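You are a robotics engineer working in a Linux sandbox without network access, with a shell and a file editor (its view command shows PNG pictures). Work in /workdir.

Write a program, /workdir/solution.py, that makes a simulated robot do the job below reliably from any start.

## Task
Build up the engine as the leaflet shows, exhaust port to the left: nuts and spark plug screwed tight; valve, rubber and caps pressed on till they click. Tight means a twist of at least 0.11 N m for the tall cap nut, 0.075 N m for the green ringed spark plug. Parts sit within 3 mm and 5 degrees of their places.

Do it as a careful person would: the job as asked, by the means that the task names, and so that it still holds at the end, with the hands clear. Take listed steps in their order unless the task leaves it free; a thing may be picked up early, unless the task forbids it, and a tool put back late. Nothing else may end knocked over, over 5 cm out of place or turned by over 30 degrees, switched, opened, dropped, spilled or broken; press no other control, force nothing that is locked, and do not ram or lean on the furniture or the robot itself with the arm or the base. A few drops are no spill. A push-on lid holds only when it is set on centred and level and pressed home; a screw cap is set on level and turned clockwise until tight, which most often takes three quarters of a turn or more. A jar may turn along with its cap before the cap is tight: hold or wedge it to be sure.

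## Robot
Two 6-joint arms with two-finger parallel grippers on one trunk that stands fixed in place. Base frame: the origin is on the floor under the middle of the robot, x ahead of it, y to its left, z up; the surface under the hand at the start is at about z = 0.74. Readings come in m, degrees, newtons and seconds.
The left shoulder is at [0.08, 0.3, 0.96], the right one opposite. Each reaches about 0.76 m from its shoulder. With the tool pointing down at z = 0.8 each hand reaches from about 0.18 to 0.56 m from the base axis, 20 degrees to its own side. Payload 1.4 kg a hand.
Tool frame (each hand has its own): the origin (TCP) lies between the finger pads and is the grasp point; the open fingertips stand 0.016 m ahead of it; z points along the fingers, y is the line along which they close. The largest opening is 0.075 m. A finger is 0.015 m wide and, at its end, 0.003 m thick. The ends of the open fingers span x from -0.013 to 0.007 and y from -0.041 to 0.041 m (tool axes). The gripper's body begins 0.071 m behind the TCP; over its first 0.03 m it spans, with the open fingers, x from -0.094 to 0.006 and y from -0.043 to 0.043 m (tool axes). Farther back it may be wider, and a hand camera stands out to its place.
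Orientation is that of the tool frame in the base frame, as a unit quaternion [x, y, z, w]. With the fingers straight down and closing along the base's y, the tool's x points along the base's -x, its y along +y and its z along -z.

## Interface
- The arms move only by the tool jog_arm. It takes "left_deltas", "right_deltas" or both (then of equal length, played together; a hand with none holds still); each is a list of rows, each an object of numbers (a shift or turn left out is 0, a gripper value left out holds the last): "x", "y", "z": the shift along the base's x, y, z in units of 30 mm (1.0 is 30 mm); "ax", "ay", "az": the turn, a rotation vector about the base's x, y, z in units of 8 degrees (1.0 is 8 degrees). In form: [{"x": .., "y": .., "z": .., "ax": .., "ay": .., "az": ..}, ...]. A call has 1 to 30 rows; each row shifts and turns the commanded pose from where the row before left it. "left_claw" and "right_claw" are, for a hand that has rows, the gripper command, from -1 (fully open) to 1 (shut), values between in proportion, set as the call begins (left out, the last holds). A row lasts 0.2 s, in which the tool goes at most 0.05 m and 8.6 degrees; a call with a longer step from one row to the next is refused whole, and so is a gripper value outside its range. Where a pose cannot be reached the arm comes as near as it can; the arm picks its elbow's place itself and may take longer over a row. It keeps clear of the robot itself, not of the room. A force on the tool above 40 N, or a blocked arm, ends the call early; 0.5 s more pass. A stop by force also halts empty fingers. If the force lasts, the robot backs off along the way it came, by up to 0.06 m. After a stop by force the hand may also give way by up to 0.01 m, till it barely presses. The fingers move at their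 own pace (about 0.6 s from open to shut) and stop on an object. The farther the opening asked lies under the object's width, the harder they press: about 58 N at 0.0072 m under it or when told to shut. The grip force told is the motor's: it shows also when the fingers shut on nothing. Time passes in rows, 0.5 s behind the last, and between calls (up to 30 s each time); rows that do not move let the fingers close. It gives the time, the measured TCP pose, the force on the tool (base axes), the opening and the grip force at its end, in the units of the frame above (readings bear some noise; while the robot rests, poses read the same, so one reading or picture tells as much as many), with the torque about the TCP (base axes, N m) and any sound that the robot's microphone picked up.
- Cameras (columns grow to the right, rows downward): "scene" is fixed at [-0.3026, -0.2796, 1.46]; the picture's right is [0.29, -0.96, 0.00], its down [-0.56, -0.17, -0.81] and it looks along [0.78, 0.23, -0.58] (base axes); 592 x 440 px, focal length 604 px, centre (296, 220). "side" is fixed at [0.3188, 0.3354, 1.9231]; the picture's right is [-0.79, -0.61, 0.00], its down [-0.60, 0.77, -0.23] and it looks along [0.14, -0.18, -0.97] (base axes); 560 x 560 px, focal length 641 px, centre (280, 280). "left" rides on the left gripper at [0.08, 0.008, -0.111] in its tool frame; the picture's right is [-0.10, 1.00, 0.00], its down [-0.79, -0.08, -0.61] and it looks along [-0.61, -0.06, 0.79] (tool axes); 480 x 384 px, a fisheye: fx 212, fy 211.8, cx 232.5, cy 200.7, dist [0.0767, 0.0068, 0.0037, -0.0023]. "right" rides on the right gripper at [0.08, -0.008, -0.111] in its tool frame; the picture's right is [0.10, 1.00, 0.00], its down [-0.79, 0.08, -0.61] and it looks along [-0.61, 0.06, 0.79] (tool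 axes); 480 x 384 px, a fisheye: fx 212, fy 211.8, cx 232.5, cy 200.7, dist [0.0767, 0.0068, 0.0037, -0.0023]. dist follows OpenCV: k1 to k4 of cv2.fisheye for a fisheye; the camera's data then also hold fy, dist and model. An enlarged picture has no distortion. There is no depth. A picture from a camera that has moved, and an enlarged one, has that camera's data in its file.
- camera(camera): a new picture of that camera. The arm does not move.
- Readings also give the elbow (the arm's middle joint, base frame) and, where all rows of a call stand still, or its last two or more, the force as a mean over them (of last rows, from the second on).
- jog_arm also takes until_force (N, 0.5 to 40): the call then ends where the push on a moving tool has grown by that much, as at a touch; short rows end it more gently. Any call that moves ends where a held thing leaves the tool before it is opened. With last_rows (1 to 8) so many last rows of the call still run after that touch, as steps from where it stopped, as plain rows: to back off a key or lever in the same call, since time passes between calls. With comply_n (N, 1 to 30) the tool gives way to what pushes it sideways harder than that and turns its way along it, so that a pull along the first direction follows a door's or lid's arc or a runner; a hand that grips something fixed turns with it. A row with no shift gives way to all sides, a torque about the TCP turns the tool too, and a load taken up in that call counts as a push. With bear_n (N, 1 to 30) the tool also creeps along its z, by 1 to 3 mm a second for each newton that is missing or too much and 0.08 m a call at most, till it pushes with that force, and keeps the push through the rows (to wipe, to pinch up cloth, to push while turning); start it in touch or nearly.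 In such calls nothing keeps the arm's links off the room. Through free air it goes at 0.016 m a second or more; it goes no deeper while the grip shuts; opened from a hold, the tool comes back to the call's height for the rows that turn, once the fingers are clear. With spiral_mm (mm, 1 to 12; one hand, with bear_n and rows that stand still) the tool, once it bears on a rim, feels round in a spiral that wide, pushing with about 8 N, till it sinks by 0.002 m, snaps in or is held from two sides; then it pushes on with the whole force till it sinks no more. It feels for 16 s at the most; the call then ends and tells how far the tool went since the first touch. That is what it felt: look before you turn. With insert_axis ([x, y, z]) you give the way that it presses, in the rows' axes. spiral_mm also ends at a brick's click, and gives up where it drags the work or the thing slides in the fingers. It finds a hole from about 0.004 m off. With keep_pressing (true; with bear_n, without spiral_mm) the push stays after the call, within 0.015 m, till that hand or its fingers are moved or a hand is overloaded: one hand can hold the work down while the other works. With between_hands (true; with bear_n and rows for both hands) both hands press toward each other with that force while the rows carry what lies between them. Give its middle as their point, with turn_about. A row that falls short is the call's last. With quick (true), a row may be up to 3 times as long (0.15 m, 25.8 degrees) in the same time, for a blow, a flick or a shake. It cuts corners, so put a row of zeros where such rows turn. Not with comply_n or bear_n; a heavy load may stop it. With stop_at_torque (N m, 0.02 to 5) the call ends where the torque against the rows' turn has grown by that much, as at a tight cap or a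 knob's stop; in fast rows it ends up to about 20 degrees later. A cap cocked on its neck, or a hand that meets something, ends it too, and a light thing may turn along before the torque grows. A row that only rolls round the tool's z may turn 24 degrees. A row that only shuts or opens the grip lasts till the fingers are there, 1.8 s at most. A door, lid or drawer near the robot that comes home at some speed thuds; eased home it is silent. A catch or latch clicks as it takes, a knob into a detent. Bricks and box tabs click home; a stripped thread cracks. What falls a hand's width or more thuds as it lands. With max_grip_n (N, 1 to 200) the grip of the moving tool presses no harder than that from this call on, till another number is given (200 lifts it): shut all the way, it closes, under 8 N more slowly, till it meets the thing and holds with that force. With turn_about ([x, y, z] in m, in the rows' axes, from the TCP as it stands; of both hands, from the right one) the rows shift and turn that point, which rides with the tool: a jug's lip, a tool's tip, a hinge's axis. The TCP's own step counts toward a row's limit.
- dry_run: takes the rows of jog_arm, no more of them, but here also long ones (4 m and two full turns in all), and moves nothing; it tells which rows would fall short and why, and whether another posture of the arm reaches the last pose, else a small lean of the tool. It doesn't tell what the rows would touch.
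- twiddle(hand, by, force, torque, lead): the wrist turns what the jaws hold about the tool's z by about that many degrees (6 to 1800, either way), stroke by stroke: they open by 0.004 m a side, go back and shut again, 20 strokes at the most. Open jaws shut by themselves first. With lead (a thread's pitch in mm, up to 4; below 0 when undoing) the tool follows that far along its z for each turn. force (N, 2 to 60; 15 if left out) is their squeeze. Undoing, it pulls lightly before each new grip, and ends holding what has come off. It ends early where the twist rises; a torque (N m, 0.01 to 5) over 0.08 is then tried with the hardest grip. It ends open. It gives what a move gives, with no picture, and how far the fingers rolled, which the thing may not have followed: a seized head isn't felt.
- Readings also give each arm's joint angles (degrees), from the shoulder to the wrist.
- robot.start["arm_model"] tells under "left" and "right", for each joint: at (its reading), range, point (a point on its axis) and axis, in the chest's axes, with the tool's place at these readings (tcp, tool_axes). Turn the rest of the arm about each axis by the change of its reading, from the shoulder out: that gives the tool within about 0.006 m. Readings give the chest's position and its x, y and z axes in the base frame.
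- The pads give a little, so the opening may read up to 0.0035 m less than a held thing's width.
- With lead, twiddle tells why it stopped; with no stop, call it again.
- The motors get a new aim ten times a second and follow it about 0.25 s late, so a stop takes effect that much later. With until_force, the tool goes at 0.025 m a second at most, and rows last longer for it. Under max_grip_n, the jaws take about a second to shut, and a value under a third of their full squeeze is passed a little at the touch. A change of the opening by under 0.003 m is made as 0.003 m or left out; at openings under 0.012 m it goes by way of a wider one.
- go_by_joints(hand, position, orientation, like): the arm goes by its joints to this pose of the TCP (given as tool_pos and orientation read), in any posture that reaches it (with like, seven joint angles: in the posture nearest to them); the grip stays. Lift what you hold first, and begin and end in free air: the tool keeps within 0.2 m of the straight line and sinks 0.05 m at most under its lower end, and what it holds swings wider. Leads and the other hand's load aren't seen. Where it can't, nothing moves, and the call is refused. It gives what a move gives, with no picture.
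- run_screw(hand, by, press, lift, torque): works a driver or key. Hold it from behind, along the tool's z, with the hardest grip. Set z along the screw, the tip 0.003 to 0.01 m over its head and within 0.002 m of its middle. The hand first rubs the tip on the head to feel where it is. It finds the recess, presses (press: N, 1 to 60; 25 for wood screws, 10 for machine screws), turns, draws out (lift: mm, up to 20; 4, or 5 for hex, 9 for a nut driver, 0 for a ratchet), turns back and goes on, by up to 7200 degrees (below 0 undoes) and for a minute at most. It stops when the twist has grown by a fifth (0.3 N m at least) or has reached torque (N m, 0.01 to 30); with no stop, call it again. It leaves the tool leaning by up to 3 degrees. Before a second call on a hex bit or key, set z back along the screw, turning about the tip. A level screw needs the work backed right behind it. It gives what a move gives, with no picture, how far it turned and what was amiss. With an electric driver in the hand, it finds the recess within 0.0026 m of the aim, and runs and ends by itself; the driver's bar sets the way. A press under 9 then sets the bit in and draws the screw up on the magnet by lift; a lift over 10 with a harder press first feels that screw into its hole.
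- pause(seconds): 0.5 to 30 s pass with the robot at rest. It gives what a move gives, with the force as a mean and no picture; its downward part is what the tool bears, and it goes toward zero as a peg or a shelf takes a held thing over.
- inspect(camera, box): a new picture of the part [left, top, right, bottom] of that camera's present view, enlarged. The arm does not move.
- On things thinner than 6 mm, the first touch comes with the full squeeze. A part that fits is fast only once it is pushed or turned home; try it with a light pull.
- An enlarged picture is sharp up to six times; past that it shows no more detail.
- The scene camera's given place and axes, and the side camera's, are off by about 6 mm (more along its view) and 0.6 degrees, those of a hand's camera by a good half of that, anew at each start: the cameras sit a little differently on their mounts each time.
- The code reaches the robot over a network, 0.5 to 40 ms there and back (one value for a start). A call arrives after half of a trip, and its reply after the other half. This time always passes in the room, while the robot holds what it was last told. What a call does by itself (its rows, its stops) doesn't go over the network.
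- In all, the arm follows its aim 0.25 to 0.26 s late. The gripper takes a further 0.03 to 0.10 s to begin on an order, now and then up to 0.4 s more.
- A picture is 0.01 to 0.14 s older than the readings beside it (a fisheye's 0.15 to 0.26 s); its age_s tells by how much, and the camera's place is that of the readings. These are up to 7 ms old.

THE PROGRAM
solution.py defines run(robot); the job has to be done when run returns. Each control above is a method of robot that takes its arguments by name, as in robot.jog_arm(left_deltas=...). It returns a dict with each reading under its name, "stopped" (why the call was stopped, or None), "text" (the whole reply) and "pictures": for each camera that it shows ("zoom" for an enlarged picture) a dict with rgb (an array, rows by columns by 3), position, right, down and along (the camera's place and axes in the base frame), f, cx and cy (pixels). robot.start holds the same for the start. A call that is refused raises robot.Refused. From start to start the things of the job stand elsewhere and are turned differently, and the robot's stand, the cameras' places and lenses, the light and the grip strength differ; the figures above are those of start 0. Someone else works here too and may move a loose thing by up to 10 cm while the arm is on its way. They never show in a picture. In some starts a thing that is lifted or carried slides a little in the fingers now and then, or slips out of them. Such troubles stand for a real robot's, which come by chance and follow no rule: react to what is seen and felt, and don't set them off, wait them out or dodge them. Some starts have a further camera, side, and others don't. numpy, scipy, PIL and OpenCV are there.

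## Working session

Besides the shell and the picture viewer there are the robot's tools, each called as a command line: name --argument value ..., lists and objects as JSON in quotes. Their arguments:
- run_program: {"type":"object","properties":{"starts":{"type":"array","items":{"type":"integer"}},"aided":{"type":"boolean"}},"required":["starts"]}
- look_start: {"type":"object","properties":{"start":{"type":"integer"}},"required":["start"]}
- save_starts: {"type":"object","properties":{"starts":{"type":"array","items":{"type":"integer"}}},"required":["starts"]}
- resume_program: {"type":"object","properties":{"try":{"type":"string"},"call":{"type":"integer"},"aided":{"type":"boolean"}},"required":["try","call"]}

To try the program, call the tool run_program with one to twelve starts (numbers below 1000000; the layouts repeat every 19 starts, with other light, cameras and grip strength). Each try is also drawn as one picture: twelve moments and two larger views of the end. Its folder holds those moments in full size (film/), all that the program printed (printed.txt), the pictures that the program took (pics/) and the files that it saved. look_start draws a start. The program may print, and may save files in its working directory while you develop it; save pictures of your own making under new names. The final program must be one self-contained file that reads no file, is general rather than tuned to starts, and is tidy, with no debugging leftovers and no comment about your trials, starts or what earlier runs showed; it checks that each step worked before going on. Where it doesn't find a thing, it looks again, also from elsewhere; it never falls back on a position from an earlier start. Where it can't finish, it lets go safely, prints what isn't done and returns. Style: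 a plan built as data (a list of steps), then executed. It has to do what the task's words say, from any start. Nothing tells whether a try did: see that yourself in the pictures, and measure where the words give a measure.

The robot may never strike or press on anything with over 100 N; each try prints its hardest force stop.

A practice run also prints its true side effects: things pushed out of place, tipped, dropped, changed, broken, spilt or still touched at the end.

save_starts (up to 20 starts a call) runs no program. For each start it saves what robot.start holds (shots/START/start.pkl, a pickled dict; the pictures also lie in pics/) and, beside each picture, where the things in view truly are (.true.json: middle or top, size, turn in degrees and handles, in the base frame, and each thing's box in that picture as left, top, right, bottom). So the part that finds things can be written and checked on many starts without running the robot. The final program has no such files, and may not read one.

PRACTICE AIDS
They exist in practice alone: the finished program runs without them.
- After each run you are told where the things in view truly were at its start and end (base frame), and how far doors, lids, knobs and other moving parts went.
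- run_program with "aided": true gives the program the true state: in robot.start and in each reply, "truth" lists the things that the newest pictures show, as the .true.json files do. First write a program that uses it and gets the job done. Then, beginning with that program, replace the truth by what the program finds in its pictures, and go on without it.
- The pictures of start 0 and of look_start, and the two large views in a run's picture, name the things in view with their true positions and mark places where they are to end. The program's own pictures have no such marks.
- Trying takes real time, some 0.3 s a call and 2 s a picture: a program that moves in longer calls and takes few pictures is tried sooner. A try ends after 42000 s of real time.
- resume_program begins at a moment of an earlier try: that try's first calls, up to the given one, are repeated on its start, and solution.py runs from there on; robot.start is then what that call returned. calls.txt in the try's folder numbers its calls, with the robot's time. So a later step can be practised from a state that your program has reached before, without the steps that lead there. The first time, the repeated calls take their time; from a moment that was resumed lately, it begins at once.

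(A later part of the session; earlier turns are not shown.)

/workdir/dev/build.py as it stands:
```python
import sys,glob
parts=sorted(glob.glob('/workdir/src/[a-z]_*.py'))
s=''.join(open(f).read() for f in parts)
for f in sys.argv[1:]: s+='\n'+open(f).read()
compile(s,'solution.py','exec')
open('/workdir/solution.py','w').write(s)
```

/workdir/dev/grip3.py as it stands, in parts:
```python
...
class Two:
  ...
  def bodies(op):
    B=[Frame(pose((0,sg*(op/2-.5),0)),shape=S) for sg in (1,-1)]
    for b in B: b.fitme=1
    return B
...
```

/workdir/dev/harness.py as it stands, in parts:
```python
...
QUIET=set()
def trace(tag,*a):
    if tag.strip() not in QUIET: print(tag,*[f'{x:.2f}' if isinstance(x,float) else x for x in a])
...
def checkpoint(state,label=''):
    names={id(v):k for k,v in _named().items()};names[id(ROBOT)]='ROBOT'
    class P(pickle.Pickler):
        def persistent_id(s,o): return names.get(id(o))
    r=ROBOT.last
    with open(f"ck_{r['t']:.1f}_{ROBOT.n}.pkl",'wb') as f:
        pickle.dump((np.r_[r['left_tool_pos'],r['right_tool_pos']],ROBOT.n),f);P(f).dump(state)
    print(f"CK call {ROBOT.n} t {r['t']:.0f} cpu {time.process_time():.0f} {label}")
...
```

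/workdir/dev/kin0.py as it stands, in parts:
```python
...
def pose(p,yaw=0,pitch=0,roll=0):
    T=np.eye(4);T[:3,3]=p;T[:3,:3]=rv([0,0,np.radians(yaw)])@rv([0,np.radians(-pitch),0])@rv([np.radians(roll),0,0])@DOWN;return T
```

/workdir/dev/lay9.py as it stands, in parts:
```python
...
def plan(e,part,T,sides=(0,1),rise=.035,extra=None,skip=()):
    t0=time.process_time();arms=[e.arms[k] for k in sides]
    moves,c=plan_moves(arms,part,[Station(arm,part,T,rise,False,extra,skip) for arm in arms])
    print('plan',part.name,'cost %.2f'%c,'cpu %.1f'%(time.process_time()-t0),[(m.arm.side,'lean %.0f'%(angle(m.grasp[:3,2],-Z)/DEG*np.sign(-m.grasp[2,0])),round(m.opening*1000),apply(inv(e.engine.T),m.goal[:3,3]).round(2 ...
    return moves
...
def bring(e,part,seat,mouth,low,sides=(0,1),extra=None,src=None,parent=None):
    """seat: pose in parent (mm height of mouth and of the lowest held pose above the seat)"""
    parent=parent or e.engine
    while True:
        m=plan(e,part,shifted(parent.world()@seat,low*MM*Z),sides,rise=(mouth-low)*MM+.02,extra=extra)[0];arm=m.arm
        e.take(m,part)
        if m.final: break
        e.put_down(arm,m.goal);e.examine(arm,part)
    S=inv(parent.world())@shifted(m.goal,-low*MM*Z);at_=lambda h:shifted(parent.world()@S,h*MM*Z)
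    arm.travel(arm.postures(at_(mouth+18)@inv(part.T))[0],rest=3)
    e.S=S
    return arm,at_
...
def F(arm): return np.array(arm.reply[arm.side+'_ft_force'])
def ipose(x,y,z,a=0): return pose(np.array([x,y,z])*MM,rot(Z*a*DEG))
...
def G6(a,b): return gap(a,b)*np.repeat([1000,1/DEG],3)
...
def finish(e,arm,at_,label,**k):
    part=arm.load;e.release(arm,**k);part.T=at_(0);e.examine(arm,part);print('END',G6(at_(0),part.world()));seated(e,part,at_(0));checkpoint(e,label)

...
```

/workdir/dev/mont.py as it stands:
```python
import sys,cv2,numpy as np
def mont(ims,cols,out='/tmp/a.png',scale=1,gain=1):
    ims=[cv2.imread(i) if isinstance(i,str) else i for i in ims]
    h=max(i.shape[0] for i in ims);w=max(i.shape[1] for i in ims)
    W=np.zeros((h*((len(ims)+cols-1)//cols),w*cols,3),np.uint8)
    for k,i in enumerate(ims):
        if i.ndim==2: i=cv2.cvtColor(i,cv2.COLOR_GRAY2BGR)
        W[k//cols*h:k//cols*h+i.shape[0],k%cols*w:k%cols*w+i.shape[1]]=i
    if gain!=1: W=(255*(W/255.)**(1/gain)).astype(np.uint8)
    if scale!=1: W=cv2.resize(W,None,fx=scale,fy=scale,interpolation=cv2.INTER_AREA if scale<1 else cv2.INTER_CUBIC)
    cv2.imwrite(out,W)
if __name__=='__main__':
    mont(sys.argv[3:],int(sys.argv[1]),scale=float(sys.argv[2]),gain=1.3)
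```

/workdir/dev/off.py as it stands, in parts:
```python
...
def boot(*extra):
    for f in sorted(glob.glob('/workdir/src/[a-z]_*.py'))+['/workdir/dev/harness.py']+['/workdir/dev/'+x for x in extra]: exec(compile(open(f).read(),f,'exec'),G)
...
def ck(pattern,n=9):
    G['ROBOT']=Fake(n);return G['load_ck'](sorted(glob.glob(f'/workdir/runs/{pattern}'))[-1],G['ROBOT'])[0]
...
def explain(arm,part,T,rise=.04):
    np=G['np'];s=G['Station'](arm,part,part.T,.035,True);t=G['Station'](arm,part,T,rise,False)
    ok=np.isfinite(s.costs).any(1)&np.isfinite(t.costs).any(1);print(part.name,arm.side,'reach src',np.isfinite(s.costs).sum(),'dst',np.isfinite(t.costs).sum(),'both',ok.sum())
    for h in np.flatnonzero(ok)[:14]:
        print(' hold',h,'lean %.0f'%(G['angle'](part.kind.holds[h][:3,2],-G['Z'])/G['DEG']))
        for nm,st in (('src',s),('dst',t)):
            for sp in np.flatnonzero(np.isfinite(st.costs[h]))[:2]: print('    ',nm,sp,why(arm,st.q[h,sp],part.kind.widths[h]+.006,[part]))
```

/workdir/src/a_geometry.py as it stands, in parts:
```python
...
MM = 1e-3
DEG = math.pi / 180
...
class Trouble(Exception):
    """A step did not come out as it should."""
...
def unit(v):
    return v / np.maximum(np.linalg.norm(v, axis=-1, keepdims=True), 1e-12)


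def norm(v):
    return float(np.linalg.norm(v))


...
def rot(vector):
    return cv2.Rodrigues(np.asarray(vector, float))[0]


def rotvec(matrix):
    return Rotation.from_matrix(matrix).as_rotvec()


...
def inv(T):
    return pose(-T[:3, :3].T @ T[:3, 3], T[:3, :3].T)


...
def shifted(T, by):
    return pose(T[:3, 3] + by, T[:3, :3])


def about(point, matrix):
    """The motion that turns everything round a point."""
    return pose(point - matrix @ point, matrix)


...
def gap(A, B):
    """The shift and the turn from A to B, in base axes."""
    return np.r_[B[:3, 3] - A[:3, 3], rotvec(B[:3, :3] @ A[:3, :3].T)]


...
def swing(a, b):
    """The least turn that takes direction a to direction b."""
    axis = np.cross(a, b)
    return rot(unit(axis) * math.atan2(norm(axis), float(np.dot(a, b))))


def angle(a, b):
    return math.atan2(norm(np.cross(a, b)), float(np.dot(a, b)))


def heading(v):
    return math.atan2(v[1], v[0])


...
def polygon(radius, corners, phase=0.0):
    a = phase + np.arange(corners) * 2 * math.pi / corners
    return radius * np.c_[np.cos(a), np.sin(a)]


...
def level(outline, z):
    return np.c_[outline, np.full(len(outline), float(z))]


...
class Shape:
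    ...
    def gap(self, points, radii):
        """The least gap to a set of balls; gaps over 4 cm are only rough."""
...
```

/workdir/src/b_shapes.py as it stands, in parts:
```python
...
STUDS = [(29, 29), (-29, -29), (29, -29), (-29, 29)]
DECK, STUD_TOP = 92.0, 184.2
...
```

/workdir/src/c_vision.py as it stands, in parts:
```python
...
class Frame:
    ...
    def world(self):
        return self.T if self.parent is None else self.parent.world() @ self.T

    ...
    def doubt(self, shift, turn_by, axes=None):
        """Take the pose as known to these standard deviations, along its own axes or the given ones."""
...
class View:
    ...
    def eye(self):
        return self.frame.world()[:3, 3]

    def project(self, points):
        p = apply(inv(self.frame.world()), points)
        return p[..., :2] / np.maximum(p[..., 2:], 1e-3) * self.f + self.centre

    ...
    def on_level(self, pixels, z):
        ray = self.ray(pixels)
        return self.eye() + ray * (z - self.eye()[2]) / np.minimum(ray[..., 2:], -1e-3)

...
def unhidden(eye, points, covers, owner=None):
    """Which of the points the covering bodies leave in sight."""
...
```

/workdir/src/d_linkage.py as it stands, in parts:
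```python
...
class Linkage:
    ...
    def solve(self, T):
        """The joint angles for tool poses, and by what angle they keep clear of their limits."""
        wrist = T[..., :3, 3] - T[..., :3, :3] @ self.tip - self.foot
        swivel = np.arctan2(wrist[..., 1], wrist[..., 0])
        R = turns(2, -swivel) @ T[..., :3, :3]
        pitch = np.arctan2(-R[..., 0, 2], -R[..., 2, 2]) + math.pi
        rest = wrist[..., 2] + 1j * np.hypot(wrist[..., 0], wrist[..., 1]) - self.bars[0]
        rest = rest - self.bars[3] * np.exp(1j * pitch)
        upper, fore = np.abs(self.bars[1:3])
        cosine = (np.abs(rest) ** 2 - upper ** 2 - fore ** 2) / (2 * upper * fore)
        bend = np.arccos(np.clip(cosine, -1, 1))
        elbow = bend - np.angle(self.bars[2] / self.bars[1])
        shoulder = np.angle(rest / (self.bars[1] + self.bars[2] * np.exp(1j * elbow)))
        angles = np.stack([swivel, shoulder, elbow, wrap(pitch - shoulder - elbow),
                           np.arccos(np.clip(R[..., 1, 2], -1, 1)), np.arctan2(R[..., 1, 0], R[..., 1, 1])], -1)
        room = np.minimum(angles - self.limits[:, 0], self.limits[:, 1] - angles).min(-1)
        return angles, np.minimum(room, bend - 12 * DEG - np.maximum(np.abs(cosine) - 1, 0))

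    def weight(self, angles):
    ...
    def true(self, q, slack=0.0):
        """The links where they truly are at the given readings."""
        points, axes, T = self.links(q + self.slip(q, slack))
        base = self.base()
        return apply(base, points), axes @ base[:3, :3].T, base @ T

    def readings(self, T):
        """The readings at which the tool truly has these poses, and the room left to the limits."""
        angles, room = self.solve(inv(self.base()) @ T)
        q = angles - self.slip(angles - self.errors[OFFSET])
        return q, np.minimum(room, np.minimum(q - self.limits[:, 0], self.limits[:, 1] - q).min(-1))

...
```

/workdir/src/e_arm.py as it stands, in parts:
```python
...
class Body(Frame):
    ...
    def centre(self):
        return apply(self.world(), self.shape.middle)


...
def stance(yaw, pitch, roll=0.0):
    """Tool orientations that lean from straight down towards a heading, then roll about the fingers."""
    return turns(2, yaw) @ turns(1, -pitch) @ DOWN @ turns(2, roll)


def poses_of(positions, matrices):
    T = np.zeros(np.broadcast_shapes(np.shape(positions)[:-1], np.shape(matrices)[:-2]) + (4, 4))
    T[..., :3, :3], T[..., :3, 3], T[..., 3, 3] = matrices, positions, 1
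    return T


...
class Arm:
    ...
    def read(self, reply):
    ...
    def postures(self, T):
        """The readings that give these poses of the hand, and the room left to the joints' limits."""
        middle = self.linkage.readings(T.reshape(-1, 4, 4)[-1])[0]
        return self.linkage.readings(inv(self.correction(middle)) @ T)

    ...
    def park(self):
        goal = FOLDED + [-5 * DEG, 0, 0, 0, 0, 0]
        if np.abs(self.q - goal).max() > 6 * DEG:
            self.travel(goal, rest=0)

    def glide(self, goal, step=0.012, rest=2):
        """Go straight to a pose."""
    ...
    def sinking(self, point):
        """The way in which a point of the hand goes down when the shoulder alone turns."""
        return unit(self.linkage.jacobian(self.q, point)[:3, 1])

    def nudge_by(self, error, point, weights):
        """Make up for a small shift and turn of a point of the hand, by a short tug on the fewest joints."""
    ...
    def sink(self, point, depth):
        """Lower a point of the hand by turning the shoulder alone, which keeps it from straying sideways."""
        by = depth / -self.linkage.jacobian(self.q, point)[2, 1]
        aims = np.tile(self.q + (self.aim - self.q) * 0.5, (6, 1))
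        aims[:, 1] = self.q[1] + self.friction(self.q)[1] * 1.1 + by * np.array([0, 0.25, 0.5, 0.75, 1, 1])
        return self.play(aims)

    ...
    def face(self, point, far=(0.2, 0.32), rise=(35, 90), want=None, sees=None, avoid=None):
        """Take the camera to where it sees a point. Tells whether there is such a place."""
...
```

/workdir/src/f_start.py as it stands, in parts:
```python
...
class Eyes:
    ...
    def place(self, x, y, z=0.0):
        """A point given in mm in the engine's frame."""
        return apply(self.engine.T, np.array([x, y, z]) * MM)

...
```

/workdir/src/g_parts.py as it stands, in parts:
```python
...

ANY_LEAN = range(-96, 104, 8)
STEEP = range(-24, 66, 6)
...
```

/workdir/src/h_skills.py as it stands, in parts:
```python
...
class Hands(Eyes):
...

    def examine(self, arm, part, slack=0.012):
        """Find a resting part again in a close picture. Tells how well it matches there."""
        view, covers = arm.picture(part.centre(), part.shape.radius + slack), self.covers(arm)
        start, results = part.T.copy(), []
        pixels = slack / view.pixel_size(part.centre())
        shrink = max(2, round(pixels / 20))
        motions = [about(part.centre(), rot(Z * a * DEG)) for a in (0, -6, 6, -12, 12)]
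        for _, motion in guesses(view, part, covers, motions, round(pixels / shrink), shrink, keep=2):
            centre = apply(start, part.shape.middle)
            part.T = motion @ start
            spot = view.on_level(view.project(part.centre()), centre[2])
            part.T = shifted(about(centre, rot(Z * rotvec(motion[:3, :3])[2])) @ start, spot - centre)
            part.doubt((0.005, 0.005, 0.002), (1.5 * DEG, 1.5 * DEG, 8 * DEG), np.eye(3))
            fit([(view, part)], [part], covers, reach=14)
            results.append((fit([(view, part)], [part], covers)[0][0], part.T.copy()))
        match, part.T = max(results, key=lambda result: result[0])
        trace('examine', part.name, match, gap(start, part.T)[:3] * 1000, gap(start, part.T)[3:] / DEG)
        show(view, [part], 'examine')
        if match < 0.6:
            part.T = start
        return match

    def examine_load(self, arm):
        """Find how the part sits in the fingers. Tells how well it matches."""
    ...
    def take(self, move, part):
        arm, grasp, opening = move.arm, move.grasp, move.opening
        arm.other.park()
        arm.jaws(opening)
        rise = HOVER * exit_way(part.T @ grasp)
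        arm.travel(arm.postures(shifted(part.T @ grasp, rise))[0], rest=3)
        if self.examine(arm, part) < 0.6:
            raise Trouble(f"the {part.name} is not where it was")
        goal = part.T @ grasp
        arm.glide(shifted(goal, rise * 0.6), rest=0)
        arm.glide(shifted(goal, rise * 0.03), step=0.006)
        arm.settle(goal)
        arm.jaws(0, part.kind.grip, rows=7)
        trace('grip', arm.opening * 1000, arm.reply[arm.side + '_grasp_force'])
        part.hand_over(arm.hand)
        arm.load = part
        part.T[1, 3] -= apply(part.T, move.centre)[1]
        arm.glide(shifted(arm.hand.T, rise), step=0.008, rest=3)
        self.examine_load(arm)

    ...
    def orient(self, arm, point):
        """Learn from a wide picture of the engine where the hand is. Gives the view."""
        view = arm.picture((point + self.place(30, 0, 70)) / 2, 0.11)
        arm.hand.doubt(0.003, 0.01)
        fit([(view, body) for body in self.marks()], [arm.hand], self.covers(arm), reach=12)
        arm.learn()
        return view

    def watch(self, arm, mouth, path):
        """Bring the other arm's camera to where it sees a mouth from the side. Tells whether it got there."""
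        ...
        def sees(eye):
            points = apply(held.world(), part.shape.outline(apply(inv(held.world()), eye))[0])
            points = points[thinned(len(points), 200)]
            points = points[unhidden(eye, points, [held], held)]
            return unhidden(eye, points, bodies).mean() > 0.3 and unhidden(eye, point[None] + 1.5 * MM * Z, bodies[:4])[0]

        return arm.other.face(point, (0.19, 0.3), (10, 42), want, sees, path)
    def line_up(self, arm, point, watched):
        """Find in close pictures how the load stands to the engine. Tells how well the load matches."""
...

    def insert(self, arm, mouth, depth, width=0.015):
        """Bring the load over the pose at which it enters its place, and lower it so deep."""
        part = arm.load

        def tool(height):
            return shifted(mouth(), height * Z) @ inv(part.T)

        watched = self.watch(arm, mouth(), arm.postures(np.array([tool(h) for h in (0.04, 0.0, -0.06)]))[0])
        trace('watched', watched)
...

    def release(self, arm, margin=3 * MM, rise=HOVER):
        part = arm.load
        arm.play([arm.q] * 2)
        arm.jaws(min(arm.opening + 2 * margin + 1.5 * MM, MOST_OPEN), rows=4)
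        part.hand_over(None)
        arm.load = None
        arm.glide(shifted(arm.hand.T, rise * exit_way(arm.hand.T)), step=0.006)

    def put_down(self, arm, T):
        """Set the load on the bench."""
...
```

View /tmp/a.png

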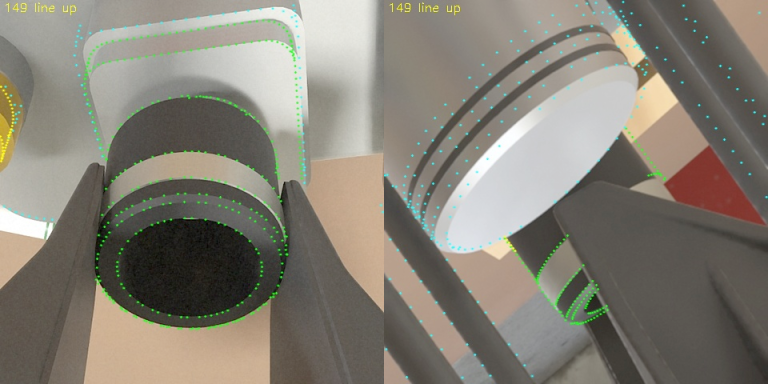

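```bash
cd /workdir && python3 - <<'EOF'
import re
s=open('src/h_skills.py').read()
s=s.replace("def examine(self, arm, part, slack=0.012):","def examine(self, arm, part, slack=0.012, doubt=0.005):")
s=s.replace("""            spot = view.on_level(view.project(part.centre()), centre[2])
            part.T = shifted(about(centre, rot(Z * rotvec(motion[:3, :3])[2])) @ start, spot - centre)
            part.doubt((0.005, 0.005, 0.002), (1.5 * DEG, 1.5 * DEG, 8 * DEG), np.eye(3))
""","""            ray, sigma = unit(part.centre() - view.eye()), np.array([doubt, doubt, 0.002])
            far = np.sum((centre - view.eye()) * ray / sigma ** 2) / np.sum((ray / sigma) ** 2)
            part.T = shifted(about(centre, rot(Z * rotvec(motion[:3, :3])[2])) @ start, view.eye() + far * ray - centre)
            part.doubt(sigma, (1.5 * DEG, 1.5 * DEG, 8 * DEG), np.eye(3))
""")
s=s.replace("""        if self.examine(arm, part) < 0.6:
            raise Trouble(f"the {part.name} is not where it was")
""","""        if self.examine(arm, part, doubt=0.002) < 0.6:
            raise Trouble(f"the {part.name} is not where it was")
""")
s=s.replace("""            return unhidden(eye, points, bodies).mean() > 0.3 and unhidden(eye, point[None] + 1.5 * MM * Z, bodies[:4])[0]
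""","""            rim = point + level(polygon(4 * MM, 6), 1.5 * MM)
            return unhidden(eye, points, bodies).mean() > 0.35 and unhidden(eye, rim, bodies).mean() > 0.8
""")
a=s.index("    def insert(");b=s.index("    def release(")
s=s[:a]+'''    def misfit(self, arm, mouth):
        """The load's height over a mouth, the weighted move that would line it up, and the weights."""
        part = arm.load
        way, error = arm.sinking(part.world()[:3, 3]), gap(part.world(), mouth)
        height = -error[2]
        error[:3] -= way * error[2] / way[2]
        trace('off', error[:2] * 1000, 'height', height * 1000, error[3:] / DEG)
        if not 2.5 * MM < height < 8 * MM:
            error[:3] += way * (height - 5 * MM) / -way[2]
        lever = float(np.clip(part.shape.radius, 0.018, 0.04))
        error[3:5] *= max(0, 1 - 0.5 * MM / lever / max(norm(error[3:5]), 1e-9))
        weights = np.diag([1, 1, 1, lever, lever, lever if part.kind.order else 0])
        weights[:3, :3] -= 0.7 * np.outer(way, way)
        return height, error, weights

    def insert(self, arm, mouth, depth, tolerance=0.6 * MM, watched=True):
        """Bring the load over the pose at which it enters its place, and lower it so deep."""
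        part = arm.load

        def tool(height):
            goal = mouth()
            if not part.kind.order:
                goal = pose(goal[:3, 3], swing(part.world()[:3, 2], goal[:3, 2]) @ part.world()[:3, :3])
            return shifted(goal, height * Z) @ inv(part.T)

        watched = watched and self.watch(arm, mouth(), arm.postures(np.array([tool(h) for h in (0.04, 0.0, -0.06)]))[0])
        trace('watched', watched)
        if watched:
            self.orient(arm.other, mouth()[:3, 3])
        for attempt in range(6):
            self.orient(arm, mouth()[:3, 3])
            self.examine_load(arm)
            arm.glide(tool(7 * MM), step=0.005)
            for count in range(14):
                self.line_up(arm, mouth()[:3, 3], watched)
                height, error, weights = self.misfit(arm, mouth())
                if norm(weights @ error) < tolerance * (1 + count / 16):
                    break
                arm.nudge_by(error, part.world()[:3, 3], weights)
            arm.sink(part.world()[:3, 3], height + depth)
            self.line_up(arm, mouth()[:3, 3], watched)
            error = gap(mouth(), part.world())
            trace('lowered', error * np.repeat([1000, 1 / DEG], 3))
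            if error[2] < -depth / 2 and norm(error[:2]) < 2.5 * MM:
                return tool
            arm.glide(tool(12 * MM), step=0.005)
        raise Trouble(f"the {part.name} does not go on")

'''+s[b:]
open('src/h_skills.py','w').write(s)
s=open('dev/lay9.py').read()
s=s.replace("""    while True:
        m=plan(""","""    while True:
        look(e,part)
        m=plan(""")
s+='''
def look(e,part):
    c=part.centre();arm=min(e.arms,key=lambda a:norm(a.linkage.foot-c));arm.other.park()
    cov=[b for b in e.room.bodies if b is not part]
    if not arm.face(c,(.2,.32),(50,90),sees=lambda eye:unhidden(eye,c[None],cov)[0]): print('no look');return
    if e.examine(arm,part,.02)<.6: raise Trouble('gone')
'''
open('dev/lay9.py','w').write(s)
EOF
cat > dev/exp13.py <<'EOF'
def script(robot,e):
    P=e.P;QUIET.update(['step','settle'])
    P['d1'].T[:2,3]=.662,.052
    for name,(x,y) in zip(('d0','d1'),STUDS):
        part=P[name];arm,at_=bring(e,part,ipose(x,y,87),STUD_TOP-87,6)
        tool=e.insert(arm,lambda:at_(STUD_TOP-87),7*MM)
        print(arm.glide(tool((93-STUD_TOP)*MM),step=.006),G6(at_(0),part.world()),F(arm))
        finish(e,arm,at_,name,rise=.1,margin=1.5*MM)
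    part=P['green'];arm,at_=bring(e,part,ipose(0,0,92),STUD_TOP-92,70)
    checkpoint(e,'green held')
    tool=e.insert(arm,lambda:at_(STUD_TOP-92),7*MM)
    checkpoint(e,'green on')
EOF
cd dev; python3 build.py harness.py lay9.py exp13.py
```

```text
(no output)
```

resume_program --try "022_start9" --call 79

```text
start 9: the program ran to its end; ended at 156 s after 60 calls; force stops 0; side effects: none; picture: runs/028_start9/film.png
truly, at the start (base frame, m): base gasket middle [0.32, 0.125, 0.755], turned -105.0 degrees; copper head gasket middle [0.351, 0.241, 0.755], turned -105.0 degrees; finned barrel middle [0.511, 0.103, 0.777], turned 93.0 degrees; cylinder head middle [0.511, 0.3, 0.756], turned -16.0 degrees; hollow dowel middle [0.662, 0.052, 0.748], turned -68.0 degrees; hollow dowel middle [0.408, -0.37, 0.748], turned -119.0 degrees; thick washer middle [0.308, -0.025, 0.756], turned -90.0 degrees; thick washer middle [0.308, -0.075, 0.756], turned -90.0 degrees; thick washer middle [0.308, -0.125, 0.756], turned -90.0 degrees; thick washer middle [0.308, -0.175, 0.756], turned -90.0 degrees; tall cap nut middle [0.392, -0.057, 0.752], turned 65.0 degrees; tall cap nut middle [0.405, -0.104, 0.747], turned -170.0 degrees; tall cap nut middle [0.35, -0.125, 0.761], turned -90.0 degrees; tall cap nut middle [0.293, -0.274, 0.747], turned -171.0 degrees; green ringed spark plug middle [0.586, -0.253, 0.75], turned -114.0 degrees; plug cap middle [0.474, -0.322, 0.75], turned -133.0 degrees
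truly, at the end (base frame, m): base gasket middle [0.32, 0.125, 0.755], turned -105.0 degrees; copper head gasket middle [0.351, 0.241, 0.755], turned -105.0 degrees; finned barrel middle [0.511, 0.103, 0.777], turned 93.0 degrees; cylinder head middle [0.511, 0.3, 0.756], turned -16.0 degrees; hollow dowel middle [0.662, 0.052, 0.748], turned -68.0 degrees; hollow dowel middle [0.519, -0.119, 0.835], turned -45.0 degrees; thick washer middle [0.308, -0.025, 0.756], turned -90.0 degrees; thick washer middle [0.308, -0.075, 0.756], turned -90.0 degrees; thick washer middle [0.308, -0.125, 0.756], turned -90.0 degrees; thick washer middle [0.308, -0.175, 0.756], turned -90.0 degrees; tall cap nut middle [0.392, -0.057, 0.752], turned 65.0 degrees; tall cap nut middle [0.405, -0.104, 0.747], turned -170.0 degrees; tall cap nut middle [0.35, -0.125, 0.761], turned -90.0 degrees; tall cap nut middle [0.293, -0.274, 0.747], turned -171.0 degrees; green ringed spark plug middle [0.586, -0.253, 0.75], turned -114.0 degrees; plug cap middle [0.474, -0.322, 0.75], turned -133.0 degrees
  File "solution.py", line 1214, in glide
    raise Trouble(f"the {self.side} arm cannot reach")
<run_path>.Trouble: the left arm cannot reach
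```

```bash
cd /workdir/runs; cat $(ls | tail -1)/log.txt | grep -v '^line up'
```

```text
resumed /workdir/runs/022_start9/ck_93.3_79.pkl 93.3 [ 0.2 -0.2 -0.1  0.   0.   0. ]
examine dowel 0.90 [0.77 0.96 0.62] [-0.16 -0.61  0.1 ]
plan dowel cost 0.97 cpu 0.2 [('right', 'lean 48', 24, [0.03, 0.03, 0.09], 1.0)]
examine dowel 0.90 [ 0.99 -1.29  2.15] [-0.57 -0.02 -0.73]
grip 9.00 37.50
load dowel 0.92 [ 0.   -0.16 -0.51] [ 0.24  1.87 -0.59] sd [1.09 0.37 0.13]
watched True
load dowel 0.92 [ 0.02 -0.07 -0.15] [-0.12 -0.68  0.31] sd [1.08 0.37 0.15]
off [2.31 1.4 ] height 1.80 [-0.74  0.29  0.15]
off [0.66 1.12] height 2.03 [-1.64 -1.16  2.08]
off [ 0.24 -0.39] height 5.37 [-1.45  0.41  0.61]
lowered [-0.14  0.41 -0.77  1.32 -0.05 -0.4 ]
load dowel 0.94 [ 0.09  0.16 -0.17] [-0.26 -0.01  0.67] sd [1.09 0.37 0.17]
off [3.38 0.97] height 2.45 [-0.19 -0.02  0.7 ]
off [0.8 0.3] height 0.21 [-0.42 -0.86  1.43]
off [-0.07  0.52] height 0.64 [-0.36  0.06  0.74]
off [-0.69  0.43] height 4.70 [0.03 0.87 0.4 ]
off [0.18 0.03] height 4.94 [-0.52 -0.19  1.37]
lowered [-0.4   0.04 -5.65  0.01  1.05 -1.09]
None [-1.16  3.28  6.22  0.08 -0.26 -0.69] [1.3 0.3 3.3]
examine dowel 0.85 [-0.31  3.45  0.98] [ 0.34 -0.72  0.35]
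END [-0.31  3.45  0.98  0.34 -0.72  0.35]
CK call 133 t 144 cpu 2 d0
examine dowel 0.91 [-3.23 -8.59 -0.11] [0.33 0.67 4.29]
plan dowel cost 2.03 cpu 0.0 [('left', 'lean 48', 24, [-0.03, -0.03, 0.09], 1.0)]
examine dowel 0.90 [ 2.61  0.51 -1.13] [  0.35  -0.12 -15.98]
Traceback (most recent call last):
  File "solution.py", line 1979, in run
    try: script(ROBOT,restore())
         ~~~~~~^^^^^^^^^^^^^^^^^
  File "solution.py", line 2050, in script
    part=P[name];arm,at_=bring(e,part,ipose(x,y,87),STUD_TOP-87,6)
                         ~~~~~^^^^^^^^^^^^^^^^^^^^^^^^^^^^^^^^^^^^
  File "solution.py", line 2011, in bring
    e.take(m,part)
    ~~~~~~^^^^^^^^
  File "solution.py", line 1789, in take
    arm.glide(shifted(goal, rise * 0.6), rest=0)
    ~~~~~~~~~^^^^^^^^^^^^^^^^^^^^^^^^^^^^^^^^^^^
  File "solution.py", line 1214, in glide
    raise Trouble(f"the {self.side} arm cannot reach")
<run_path>.Trouble: the left arm cannot reach
```

```bash
cd /workdir/dev && cat > t14.py <<'EOF'
from off import *
boot('lay9.py')
e=ck('028_start9/ck_*')
for a in e.arms: print(a.linkage.limits.T/DEG, np.abs(a.linkage.bars), np.angle(a.linkage.bars[2]/a.linkage.bars[1])/DEG, a.linkage.errors[:6]/DEG)
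print(e.engine.T[:3,3]*1000,heading(e.engine.T[:3,0])/DEG,e.place(29,29)*1000)
import json
for n in range(19):
    T={}
    for c in ('side','scene','left','right'):
        f=f'/workdir/shots/{n}/pics/000_{c}.true.json'
        if os.path.exists(f):
            for t in json.load(open(f))['things']: T[(t['name'],tuple(t['centre']))]=t
    out=[]
    for (nm,c),t in T.items():
        r=min(np.hypot(c[0]-.08,c[1]-s*.3) for s in(1,-1))
        if r>.58: out.append(f"{nm.split()[-1]}:{r:.2f}")
    print(n,len(T),' '.join(out))
EOF
python3 t14.py
```

```text
[[-100.  -88.    2.  -88.    2. -118.]
 [ 100.  118.  175.   88.  178.  118.]] [0.05 0.26 0.25 0.07] -13.753427200841069 [-0.86 -1.77  0.96 -1.77 -0.2   2.22]
[[-100.  -88.    2.  -88.    2. -118.]
 [ 100.  118.  175.   88.  178.  118.]] [0.05 0.26 0.25 0.07] -13.767380432572905 [-1.   -0.67  0.73  0.14 -0.43  1.88]
[487.19 -94.59 740.  ] -90.97586898750836 [ 515.69 -124.08  740.  ]
0 16 barrel:0.62 head:0.72
1 16 
2 16 cap:0.63
3 16 head:0.72
4 16 barrel:0.65 head:0.69
5 16 gasket:0.61 barrel:0.62 head:0.70
6 16 barrel:0.59 head:0.72
7 16 barrel:0.60 head:0.65
8 16 
9 16 dowel:0.63
10 16 
11 16 barrel:0.61 head:0.73
12 16 plug:0.61
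13 16 
14 16 barrel:0.64 head:0.72 dowel:0.60
15 16 barrel:0.59 head:0.67
16 16 
17 16 barrel:0.61 head:0.70
18 16 barrel:0.62
```

```bash
cd /workdir && python3 - <<'EOF'
s=open('src/d_linkage.py').read()
s=s.replace("""        return angles, np.minimum(room, bend - 12 * DEG - np.maximum(np.abs(cosine) - 1, 0))
""","""        spare = upper + fore - np.abs(rest)
        return angles, np.minimum(room, (spare - 6 * MM) * DEG / (1.5 * MM))
""")
open('src/d_linkage.py','w').write(s)
EOF
cat > dev/t15.py <<'EOF'
from off import *
boot('lay9.py')
e=ck('028_start9/ck_*');a=e.arms[0]
for z in (.752,.767,.81,.93,.96,1.0):
    row=[]
    for lean in (0,15,30,45,55,65,75,90):
        r=np.arange(.3,.9,.002);T=poses_of(a.linkage.foot*[1,1,0]+np.outer(r,X)+z*Z,stance(0.,lean*DEG))
        ok=a.linkage.readings(T)[1]>2*DEG;row.append(f'{r[ok].min():.2f}-{r[ok].max():.3f}' if ok.any() else '-')
    print(z,row)
print(a.linkage.tip,a.linkage.foot)
EOF
cd dev; python3 t15.py
```

```text
0.752 ['0.30-0.480', '0.30-0.544', '0.30-0.608', '0.30-0.664', '0.30-0.696', '0.38-0.720', '0.47-0.736', '0.59-0.738']
0.767 ['0.30-0.480', '0.30-0.544', '0.30-0.606', '0.30-0.664', '0.30-0.698', '0.36-0.722', '0.46-0.738', '0.59-0.744']
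0.81 ['0.30-0.474', '0.30-0.536', '0.30-0.602', '0.30-0.662', '0.30-0.696', '0.31-0.724', '0.42-0.744', '0.57-0.754']
0.93 ['0.30-0.422', '0.30-0.498', '0.30-0.568', '0.30-0.636', '0.30-0.676', '0.30-0.712', '0.30-0.742', '0.41-0.766']
0.96 ['0.30-0.392', '0.30-0.484', '0.30-0.554', '0.30-0.624', '0.30-0.666', '0.30-0.706', '0.30-0.736', '0.34-0.764']
1.0 ['0.30-0.324', '0.30-0.460', '0.30-0.530', '0.30-0.604', '0.30-0.650', '0.30-0.692', '0.30-0.726', '0.30-0.760']
[ 0.04 -0.    0.17] [0.06 0.3  0.92]
```

```bash
cd /workdir && python3 - <<'EOF'
s=open('dev/exp13.py').read()
s=s.replace("P['d1'].T[:2,3]=.662,.052","P['d1'].T[:2,3]=.660,.044").replace("zip(('d0','d1'),STUDS)","zip(('d1',),STUDS[1:])")
open('dev/exp13.py','w').write(s)
s=open('src/g_parts.py').read()
s=s.replace("ANY_LEAN = range(-96, 104, 8)","ANY_LEAN = range(-96, 102, 6)")
open('src/g_parts.py','w').write(s)
s=open('src/d_linkage.py').read()
s=s.replace("(spare - 6 * MM) * DEG / (1.5 * MM)","(spare - 4.5 * MM) * DEG / (1.3 * MM)")
open('src/d_linkage.py','w').write(s)
EOF
cd dev; python3 build.py harness.py lay9.py exp13.py; cat > t16.py <<'EOF'
from off import *
boot('lay9.py')
e=ck('028_start9/ck_*');p=e.P['d1'];p.T[:2,3]=.660,.044
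plan(e,p,e.engine.T@ipose(-29,-29,93),rise=.11)
explain(e.arms[0],p,e.engine.T@ipose(-29,-29,93),.11)
EOF
python3 t16.py
```

```text
plan dowel cost 2.13 cpu 0.1 [('left', 'lean 48', 24, [-0.03, -0.03, 0.09], 1.0)]
dowel left reach src 9 dst 102 both 2
 hold 23 lean 42
     src 0 [('barrel', 'hand', -25.6, array([  88.,    0., -121.,   25.]))]
     src 21 [('barrel', 'hand', -23.3, array([  88.,    0., -121.,   25.]))]
     dst 0 [('engine', 'hand', 3.5, array([ 6., 11., 16.,  0.]))]
     dst 1 [('engine', 'hand', 3.5, array([ 6., 11., 16.,  0.]))]
 hold 24 lean 48
     src 0 [('barrel', 'hand', -26.9, array([  88.,    0., -121.,   25.]))]
     src 20 []
     dst 0 [('engine', 'hand', 3.4, array([ 6., 11., 16.,  0.]))]
     dst 1 [('engine', 'hand', 3.3, array([ 6., 11., 16.,  0.]))]
```

resume_program --try "028_start9" --call 133

```text
start 9: the program ran to its end; ended at 149 s after 3 calls; force stops 0; side effects: none; picture: runs/029_start9/film.png
truly, at the start (base frame, m): base gasket middle [0.32, 0.125, 0.755], turned -105.0 degrees; copper head gasket middle [0.351, 0.241, 0.755], turned -105.0 degrees; finned barrel middle [0.511, 0.103, 0.777], turned 93.0 degrees; cylinder head middle [0.511, 0.3, 0.756], turned -16.0 degrees; hollow dowel middle [0.662, 0.052, 0.748], turned -68.0 degrees; hollow dowel middle [0.408, -0.37, 0.748], turned -119.0 degrees; thick washer middle [0.308, -0.025, 0.756], turned -90.0 degrees; thick washer middle [0.308, -0.075, 0.756], turned -90.0 degrees; thick washer middle [0.308, -0.125, 0.756], turned -90.0 degrees; thick washer middle [0.308, -0.175, 0.756], turned -90.0 degrees; tall cap nut middle [0.392, -0.057, 0.752], turned 65.0 degrees; tall cap nut middle [0.405, -0.104, 0.747], turned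 -170.0 degrees; tall cap nut middle [0.35, -0.125, 0.761], turned -90.0 degrees; tall cap nut middle [0.293, -0.274, 0.747], turned -171.0 degrees; green ringed spark plug middle [0.586, -0.253, 0.75], turned -114.0 degrees; plug cap middle [0.474, -0.322, 0.75], turned -133.0 degrees
truly, at the end (base frame, m): base gasket middle [0.32, 0.125, 0.755], turned -105.0 degrees; copper head gasket middle [0.351, 0.241, 0.755], turned -105.0 degrees; finned barrel middle [0.511, 0.103, 0.777], turned 93.0 degrees; cylinder head middle [0.511, 0.3, 0.756], turned -16.0 degrees; hollow dowel middle [0.662, 0.052, 0.748], turned -68.0 degrees; hollow dowel middle [0.519, -0.119, 0.835], turned -45.0 degrees; thick washer middle [0.308, -0.025, 0.756], turned -90.0 degrees; thick washer middle [0.308, -0.075, 0.756], turned -90.0 degrees; thick washer middle [0.308, -0.125, 0.756], turned -90.0 degrees; thick washer middle [0.308, -0.175, 0.756], turned -90.0 degrees; tall cap nut middle [0.392, -0.057, 0.752], turned 65.0 degrees; tall cap nut middle [0.405, -0.104, 0.747], turned -170.0 degrees; tall cap nut middle [0.35, -0.125, 0.761], turned -90.0 degrees; tall cap nut middle [0.293, -0.274, 0.747], turned -171.0 degrees; green ringed spark plug middle [0.586, -0.253, 0.75], turned -114.0 degrees; plug cap middle [0.474, -0.322, 0.75], turned -133.0 degrees
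    m=plan(e,part,shifted(parent.world()@seat,low*MM*Z),sides,rise=(mouth-low)*MM+.02,extra=extra)[0];arm=m.arm
      ~~~~~~~~~~~~~~~~~~~~~~~~~~~~~~~~~~~~~~~~~~~~~~~~~~~~~~~~~~~~~~~~~~~~~~~~~~~~~~~~~~~~~~~~~~~~^^^
IndexError: list index out of range
```

```bash
cd /workdir/runs; cat $(ls | tail -1)/log.txt | grep -v '^line up'
```

```text
resumed /workdir/runs/028_start9/ck_143.6_133.pkl 143.6 [ 0.  -0.3  0.   0.   0.  -0.6]
examine dowel 0.91 [-2.01 -0.27  0.12] [ 0.24  0.52 -6.75]
plan dowel cost inf cpu 0.2 []
Traceback (most recent call last):
  File "solution.py", line 1980, in run
    try: script(ROBOT,restore())
         ~~~~~~^^^^^^^^^^^^^^^^^
  File "solution.py", line 2051, in script
    part=P[name];arm,at_=bring(e,part,ipose(x,y,87),STUD_TOP-87,6)
                         ~~~~~^^^^^^^^^^^^^^^^^^^^^^^^^^^^^^^^^^^^
  File "solution.py", line 2011, in bring
    m=plan(e,part,shifted(parent.world()@seat,low*MM*Z),sides,rise=(mouth-low)*MM+.02,extra=extra)[0];arm=m.arm
      ~~~~~~~~~~~~~~~~~~~~~~~~~~~~~~~~~~~~~~~~~~~~~~~~~~~~~~~~~~~~~~~~~~~~~~~~~~~~~~~~~~~~~~~~~~~~^^^
IndexError: list index out of range
```

```bash
cd /workdir && python3 - <<'EOF'
s=open('dev/exp13.py').read()
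s=s.replace("    for name,","""    part=P['barrel'];look(e,part)
    m=plan(e,part,e.engine.T@ipose(0,0,83.5),rise=.12)[0]
    e.take(m,part);print(F(m.arm));e.put_down(m.arm,m.goal);e.examine(m.arm,part);checkpoint(e,'barrel aside')
    for name,""")
open('dev/exp13.py','w').write(s)
EOF
cd dev; python3 build.py harness.py lay9.py exp13.py
```

```text
(no output)
```

resume_program --try "028_start9" --call 133

```text
start 9: the program ran to its end; ended at 290 s after 148 calls; force stops 0; side effects: none; picture: runs/030_start9/film.png
truly, at the start (base frame, m): base gasket middle [0.32, 0.125, 0.755], turned -105.0 degrees; copper head gasket middle [0.351, 0.241, 0.755], turned -105.0 degrees; finned barrel middle [0.511, 0.103, 0.777], turned 93.0 degrees; cylinder head middle [0.511, 0.3, 0.756], turned -16.0 degrees; hollow dowel middle [0.662, 0.052, 0.748], turned -68.0 degrees; hollow dowel middle [0.408, -0.37, 0.748], turned -119.0 degrees; thick washer middle [0.308, -0.025, 0.756], turned -90.0 degrees; thick washer middle [0.308, -0.075, 0.756], turned -90.0 degrees; thick washer middle [0.308, -0.125, 0.756], turned -90.0 degrees; thick washer middle [0.308, -0.175, 0.756], turned -90.0 degrees; tall cap nut middle [0.392, -0.057, 0.752], turned 65.0 degrees; tall cap nut middle [0.405, -0.104, 0.747], turned -170.0 degrees; tall cap nut middle [0.35, -0.125, 0.761], turned -90.0 degrees; tall cap nut middle [0.293, -0.274, 0.747], turned -171.0 degrees; green ringed spark plug middle [0.586, -0.253, 0.75], turned -114.0 degrees; plug cap middle [0.474, -0.322, 0.75], turned -133.0 degrees
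truly, at the end (base frame, m): base gasket middle [0.32, 0.125, 0.755], turned -105.0 degrees; copper head gasket middle [0.351, 0.241, 0.755], turned -105.0 degrees; finned barrel middle [0.492, 0.146, 0.777], turned -28.0 degrees; cylinder head middle [0.511, 0.3, 0.756], turned -16.0 degrees; hollow dowel middle [0.461, -0.061, 0.835], turned -124.0 degrees; thick washer middle [0.308, -0.025, 0.756], turned -90.0 degrees; thick washer middle [0.308, -0.075, 0.756], turned -90.0 degrees; thick washer middle [0.308, -0.125, 0.756], turned -90.0 degrees; thick washer middle [0.308, -0.175, 0.756], turned -90.0 degrees; tall cap nut middle [0.392, -0.057, 0.752], turned 65.0 degrees; tall cap nut middle [0.405, -0.104, 0.747], turned -170.0 degrees; tall cap nut middle [0.35, -0.125, 0.761], turned -90.0 degrees; tall cap nut middle [0.293, -0.274, 0.747], turned -171.0 degrees; green ringed spark plug middle [0.586, -0.253, 0.75], turned -114.0 degrees; plug cap middle [0.474, -0.322, 0.75], turned -133.0 degrees; reed valve middle [0.671, -0.254, 0.762], turned 67.0 degrees
line up [0.25 0.28 0.95 0.9  0.92 0.89] [ 0.3  -0.31 -0.  ] part [-2.47  0.16  3.36] sd [0.11 0.22 0.17]
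lowered [ 1.91 -0.03 -7.33 -0.29  0.49  0.3 ]
CK call 281 t 290 cpu 7 green on
```

```bash
cd /workdir/runs; cat $(ls | tail -1)/log.txt | grep -v '^line up'
```

```text
resumed /workdir/runs/028_start9/ck_143.6_133.pkl 143.6 [ 0.2 -0.3 -0.1  0.2  0.  -0.6]
examine barrel 0.88 [-0.65  1.05  0.31] [ 0.43  0.08 -0.03]
plan barrel cost 3.53 cpu 0.2 [('left', 'lean 18', 42, [-0.22, 0.01, 0.0], 1.0), ('right', 'lean 42', 42, [-0.0, 0.0, 0.08], 1.0)]
examine barrel 0.79 [ 0.28 -0.62 -0.41] [-0.34  0.09 -0.16]
grip 28.00 52.00
load barrel 0.89 [-0.58  0.04 -0.33] [-0.23 -0.34 -0.71] sd [0.2  0.38 0.53]
[-1.   0.2 -9.6]
put down [-8.36 11.9   8.69  2.22  1.61  0.56]
examine barrel 0.94 [ 2.01 -3.84  0.48] [-0.11  0.04  0.5 ]
CK call 154 t 177 cpu 1 barrel aside
examine dowel 0.85 [ 0.64 -1.16 -0.31] [-0.12 -0.22 -5.98]
plan dowel cost 1.51 cpu 0.0 [('left', 'lean 48', 24, [-0.03, -0.03, 0.09], 1.0)]
examine dowel 0.85 [ 0.14  1.47 -0.64] [ 0.47  0.07 -0.65]
grip 8.80 36.80
load dowel 0.88 [ 0.31  0.03 -0.32] [-0.12  2.25  0.26] sd [1.13 0.23 0.12]
watched True
load dowel 0.86 [ 0.57  0.09 -0.85] [ 0.6   0.75 -1.59] sd [1.11 0.21 0.11]
off [-2.47 -0.52] height 0.77 [-2.4  -1.   -0.03]
off [-0.4   0.42] height 3.63 [-1.15 -1.81 -1.42]
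lowered [0.84 0.36 0.2  1.17 3.13 2.02]
load dowel 0.91 [ 1.92 -0.79 -2.82] [-0.34  0.25  0.98] sd [1.1  0.21 0.07]
off [ 3.93 -1.51] height 2.47 [-0.14 -0.06 -1.66]
off [-1.69  2.58] height 7.41 [-0.12  1.8  -0.52]
off [-0.97  1.57] height 5.92 [-0.62  2.06 -0.  ]
off [-1.15  1.25] height 8.48 [-0.58  2.07 -0.05]
off [-1.97  2.46] height 0.82 [-2.02  0.89  0.09]
off [-0.39 -0.31] height 3.65 [-2.37  0.81  0.36]
lowered [-0.77  1.41 -8.8   3.54  0.17 -0.5 ]
None [-0.66 -0.35  6.55  0.57  0.25 -0.3 ] [-0.6 -0.1  5.6]
examine dowel 0.86 [-0.8  -0.95  0.98] [ 0.05 -0.33  5.67]
END [-0.8  -0.95  0.98  0.05 -0.33  5.67]
CK call 211 t 232 cpu 3 d1
examine base gasket 1.00 [-1.07 -1.16  0.65] [-0.12  0.09 -1.18]
plan base gasket cost 0.52 cpu 0.1 [('right', 'lean 24', 31, [-0.0, -0.0, 0.16], 1.0)]
examine base gasket 0.99 [0.16 2.43 0.57] [0.39 0.07 0.13]
grip 0.00 0.10
load base gasket 0.30 [-0.04  0.05 -0.63] [ 0.02  2.95 -0.51] sd [0.22 0.63 0.53]
CK call 231 t 263 cpu 4 green held
watched True
load base gasket 0.35 [-0.67  1.28 -0.36] [-1.44 -2.87 -1.33] sd [0.22 0.64 0.58]
off [ 2.79 -0.91] height 0.51 [-1.28 -1.32 -1.65]
off [ 1.37 -3.81] height 20.18 [-1.97  3.1  -1.72]
off [-1.22  2.11] height -11.12 [ 0.49 -0.22 -2.38]
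off [6.07 0.35] height -0.14 [-0.59 -1.49 -0.04]
off [-1.45 -1.26] height -6.46 [ 0.48 -3.27 -0.59]
off [0.19 0.54] height 8.06 [ 1.1  -1.55 -0.98]
off [-0.93 -0.12] height -1.50 [ 0.15 -2.63  0.19]
off [-3.28  0.21] height 1.88 [-0.72 -2.91 -0.6 ]
off [ 2.71 -2.22] height 2.62 [-0.05 -2.68 -0.14]
off [-0.86 -0.48] height 3.29 [-0.26 -3.93 -0.58]
off [-5.37 -4.58] height 1.42 [-1.94  0.17  1.23]
off [-5.14  0.11] height 0.39 [-2.2   1.01 -0.41]
off [3.4  3.86] height 0.52 [-3.44 -0.92 -0.5 ]
off [ 3.45 -4.  ] height -1.77 [-1.52 -1.38 -0.36]
lowered [ 1.91 -0.03 -7.33 -0.29  0.49  0.3 ]
CK call 281 t 290 cpu 7 green on
```

```bash
cd /workdir/runs/030_start9; ls v02[0-3]*.jpg | tail -12; python3 ../../dev/mont.py 3 0.8 $(ls v021[3-9]*.jpg v022*.jpg v0230*.jpg| head -3); sed -n '78,100p' replies.txt | cut -c1-150; ls pics | sed -n '60,75p'
```

```text
v0200_1.jpg
v0203_0.jpg
v0203_1.jpg
v0206_0.jpg
v0206_1.jpg
v0211_0.jpg
v0214_0.jpg
v0218_0.jpg
v0229_0.jpg
v0235_0.jpg
v0238_0.jpg
v0238_1.jpg
211 inspect {'camera': 'left', 'box': [189.2974950996899, 33.75061851308325, 253.36671567944686, 86.1511607607065]} stopped=None | 6.21 times; it has 
212 jog_arm {'right_deltas': 9} stopped=None | t: 234.7 / right joints allow a turn about the tool's z of: [140.0, -150.0]
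213 jog_arm {'left_deltas': 12} stopped=None | t: 237.7 / left joints allow a turn about the tool's z of: [110.0, -130.0]
214 inspect {'camera': 'left', 'box': [156.8862100118911, 37.098810639358675, 319.6037736562887, 198.60980599646962]} stopped=None | 2.38 times; it ha
215 jog_arm {'left_deltas': 11} stopped=None | t: 240.7 / left joints allow a turn about the tool's z of: [150.0, -140.0]
216 jog_arm {'right_deltas': 1, 'right_claw': 0.16838769739176163, 'max_grip_n': 200} stopped=None | t: 242.0 / right joints allow a turn about the to
217 jog_arm {'right_deltas': 22} stopped=None | t: 247.0 / right joints allow a turn about the tool's z of: [40.0, -200.0]
218 inspect {'camera': 'right', 'box': [194.45019994266826, 95.5610105639789, 347.6959794468886, 248.4878073504043]} stopped=None | 2.75 times; it has
219 jog_arm {'right_deltas': 1} stopped=None | t: 247.8 / right hand out of reach, approached as far as the arm can: row 1 (row 1: the arm would meet 
220 jog_arm {'right_deltas': 7} stopped=None | t: 248.6 / right hand out of reach, approached as far as the arm can: row 1 (row 1: the arm would meet 
221 jog_arm {'right_deltas': 3} stopped=None | t: 249.3 / right hand out of reach, approached as far as the arm can: row 1 (row 1: the arm would meet 
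222 jog_arm {'right_deltas': 4} stopped=None | t: 250.1 / right hand out of reach, approached as far as the arm can: row 1 (row 1: the arm would meet 
223 jog_arm {'right_deltas': 4} stopped=None | t: 250.8 / right hand out of reach, approached as far as the arm can: row 1 (row 1: the arm would meet 
224 jog_arm {'right_deltas': 4} stopped=None | t: 251.6 / right hand out of reach, approached as far as the arm can: row 1 (row 1: the arm would meet 
225 jog_arm {'right_deltas': 4} stopped=None | t: 252.3 / right hand out of reach, approached as far as the arm can: row 1 (row 1: the arm would meet 
226 jog_arm {'right_deltas': 4} stopped=None | t: 253.1 / right hand out of reach, approached as far as the arm can: row 1 (row 1: the arm would meet 
227 jog_arm {'right_deltas': 7, 'right_claw': 1.0, 'max_grip_n': 20} stopped=None | t: 256.2 / right joints allow a turn about the tool's z of: [40.0,
228 jog_arm {'right_deltas': 8} stopped=None | t: 258.4 / right joints allow a turn about the tool's z of: [40.0, -200.0]
229 inspect {'camera': 'right', 'box': [198.42200427382713, 97.29892008544736, 345.83504498788136, 244.48933259128205]} stopped=None | 2.87 times; it 
230 go_by_joints {'hand': 'right', 'position': [0.2964, 0.1036, 0.8219], 'orientation': [0.11200397621173451, 0.9720345078375532, -0.02400085204537168
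231 jog_arm {'right_deltas': 16} stopped=None | t: 263.1 / right joints allow a turn about the tool's z of: [100.0, -140.0]
232 jog_arm {'left_deltas': 14} stopped=None | t: 266.4 / left joints allow a turn about the tool's z of: [100.0, -140.0]
233 inspect {'camera': 'left', 'box': [131.44645691495123, 0.0, 329.39230965122925, 186.9930613825933]} stopped=None | 1.73 times; it has an f, cx and
236_zoom.png
237_zoom.json
237_zoom.png
240_zoom.json
240_zoom.png
241_zoom.json
241_zoom.png
246_zoom.json
246_zoom.png
250_zoom.json
250_zoom.png
254_zoom.json
254_zoom.png
266_zoom.json
266_zoom.png
271_zoom.jsonls: cannot access 'v0230*.jpg': No such file or directory
```

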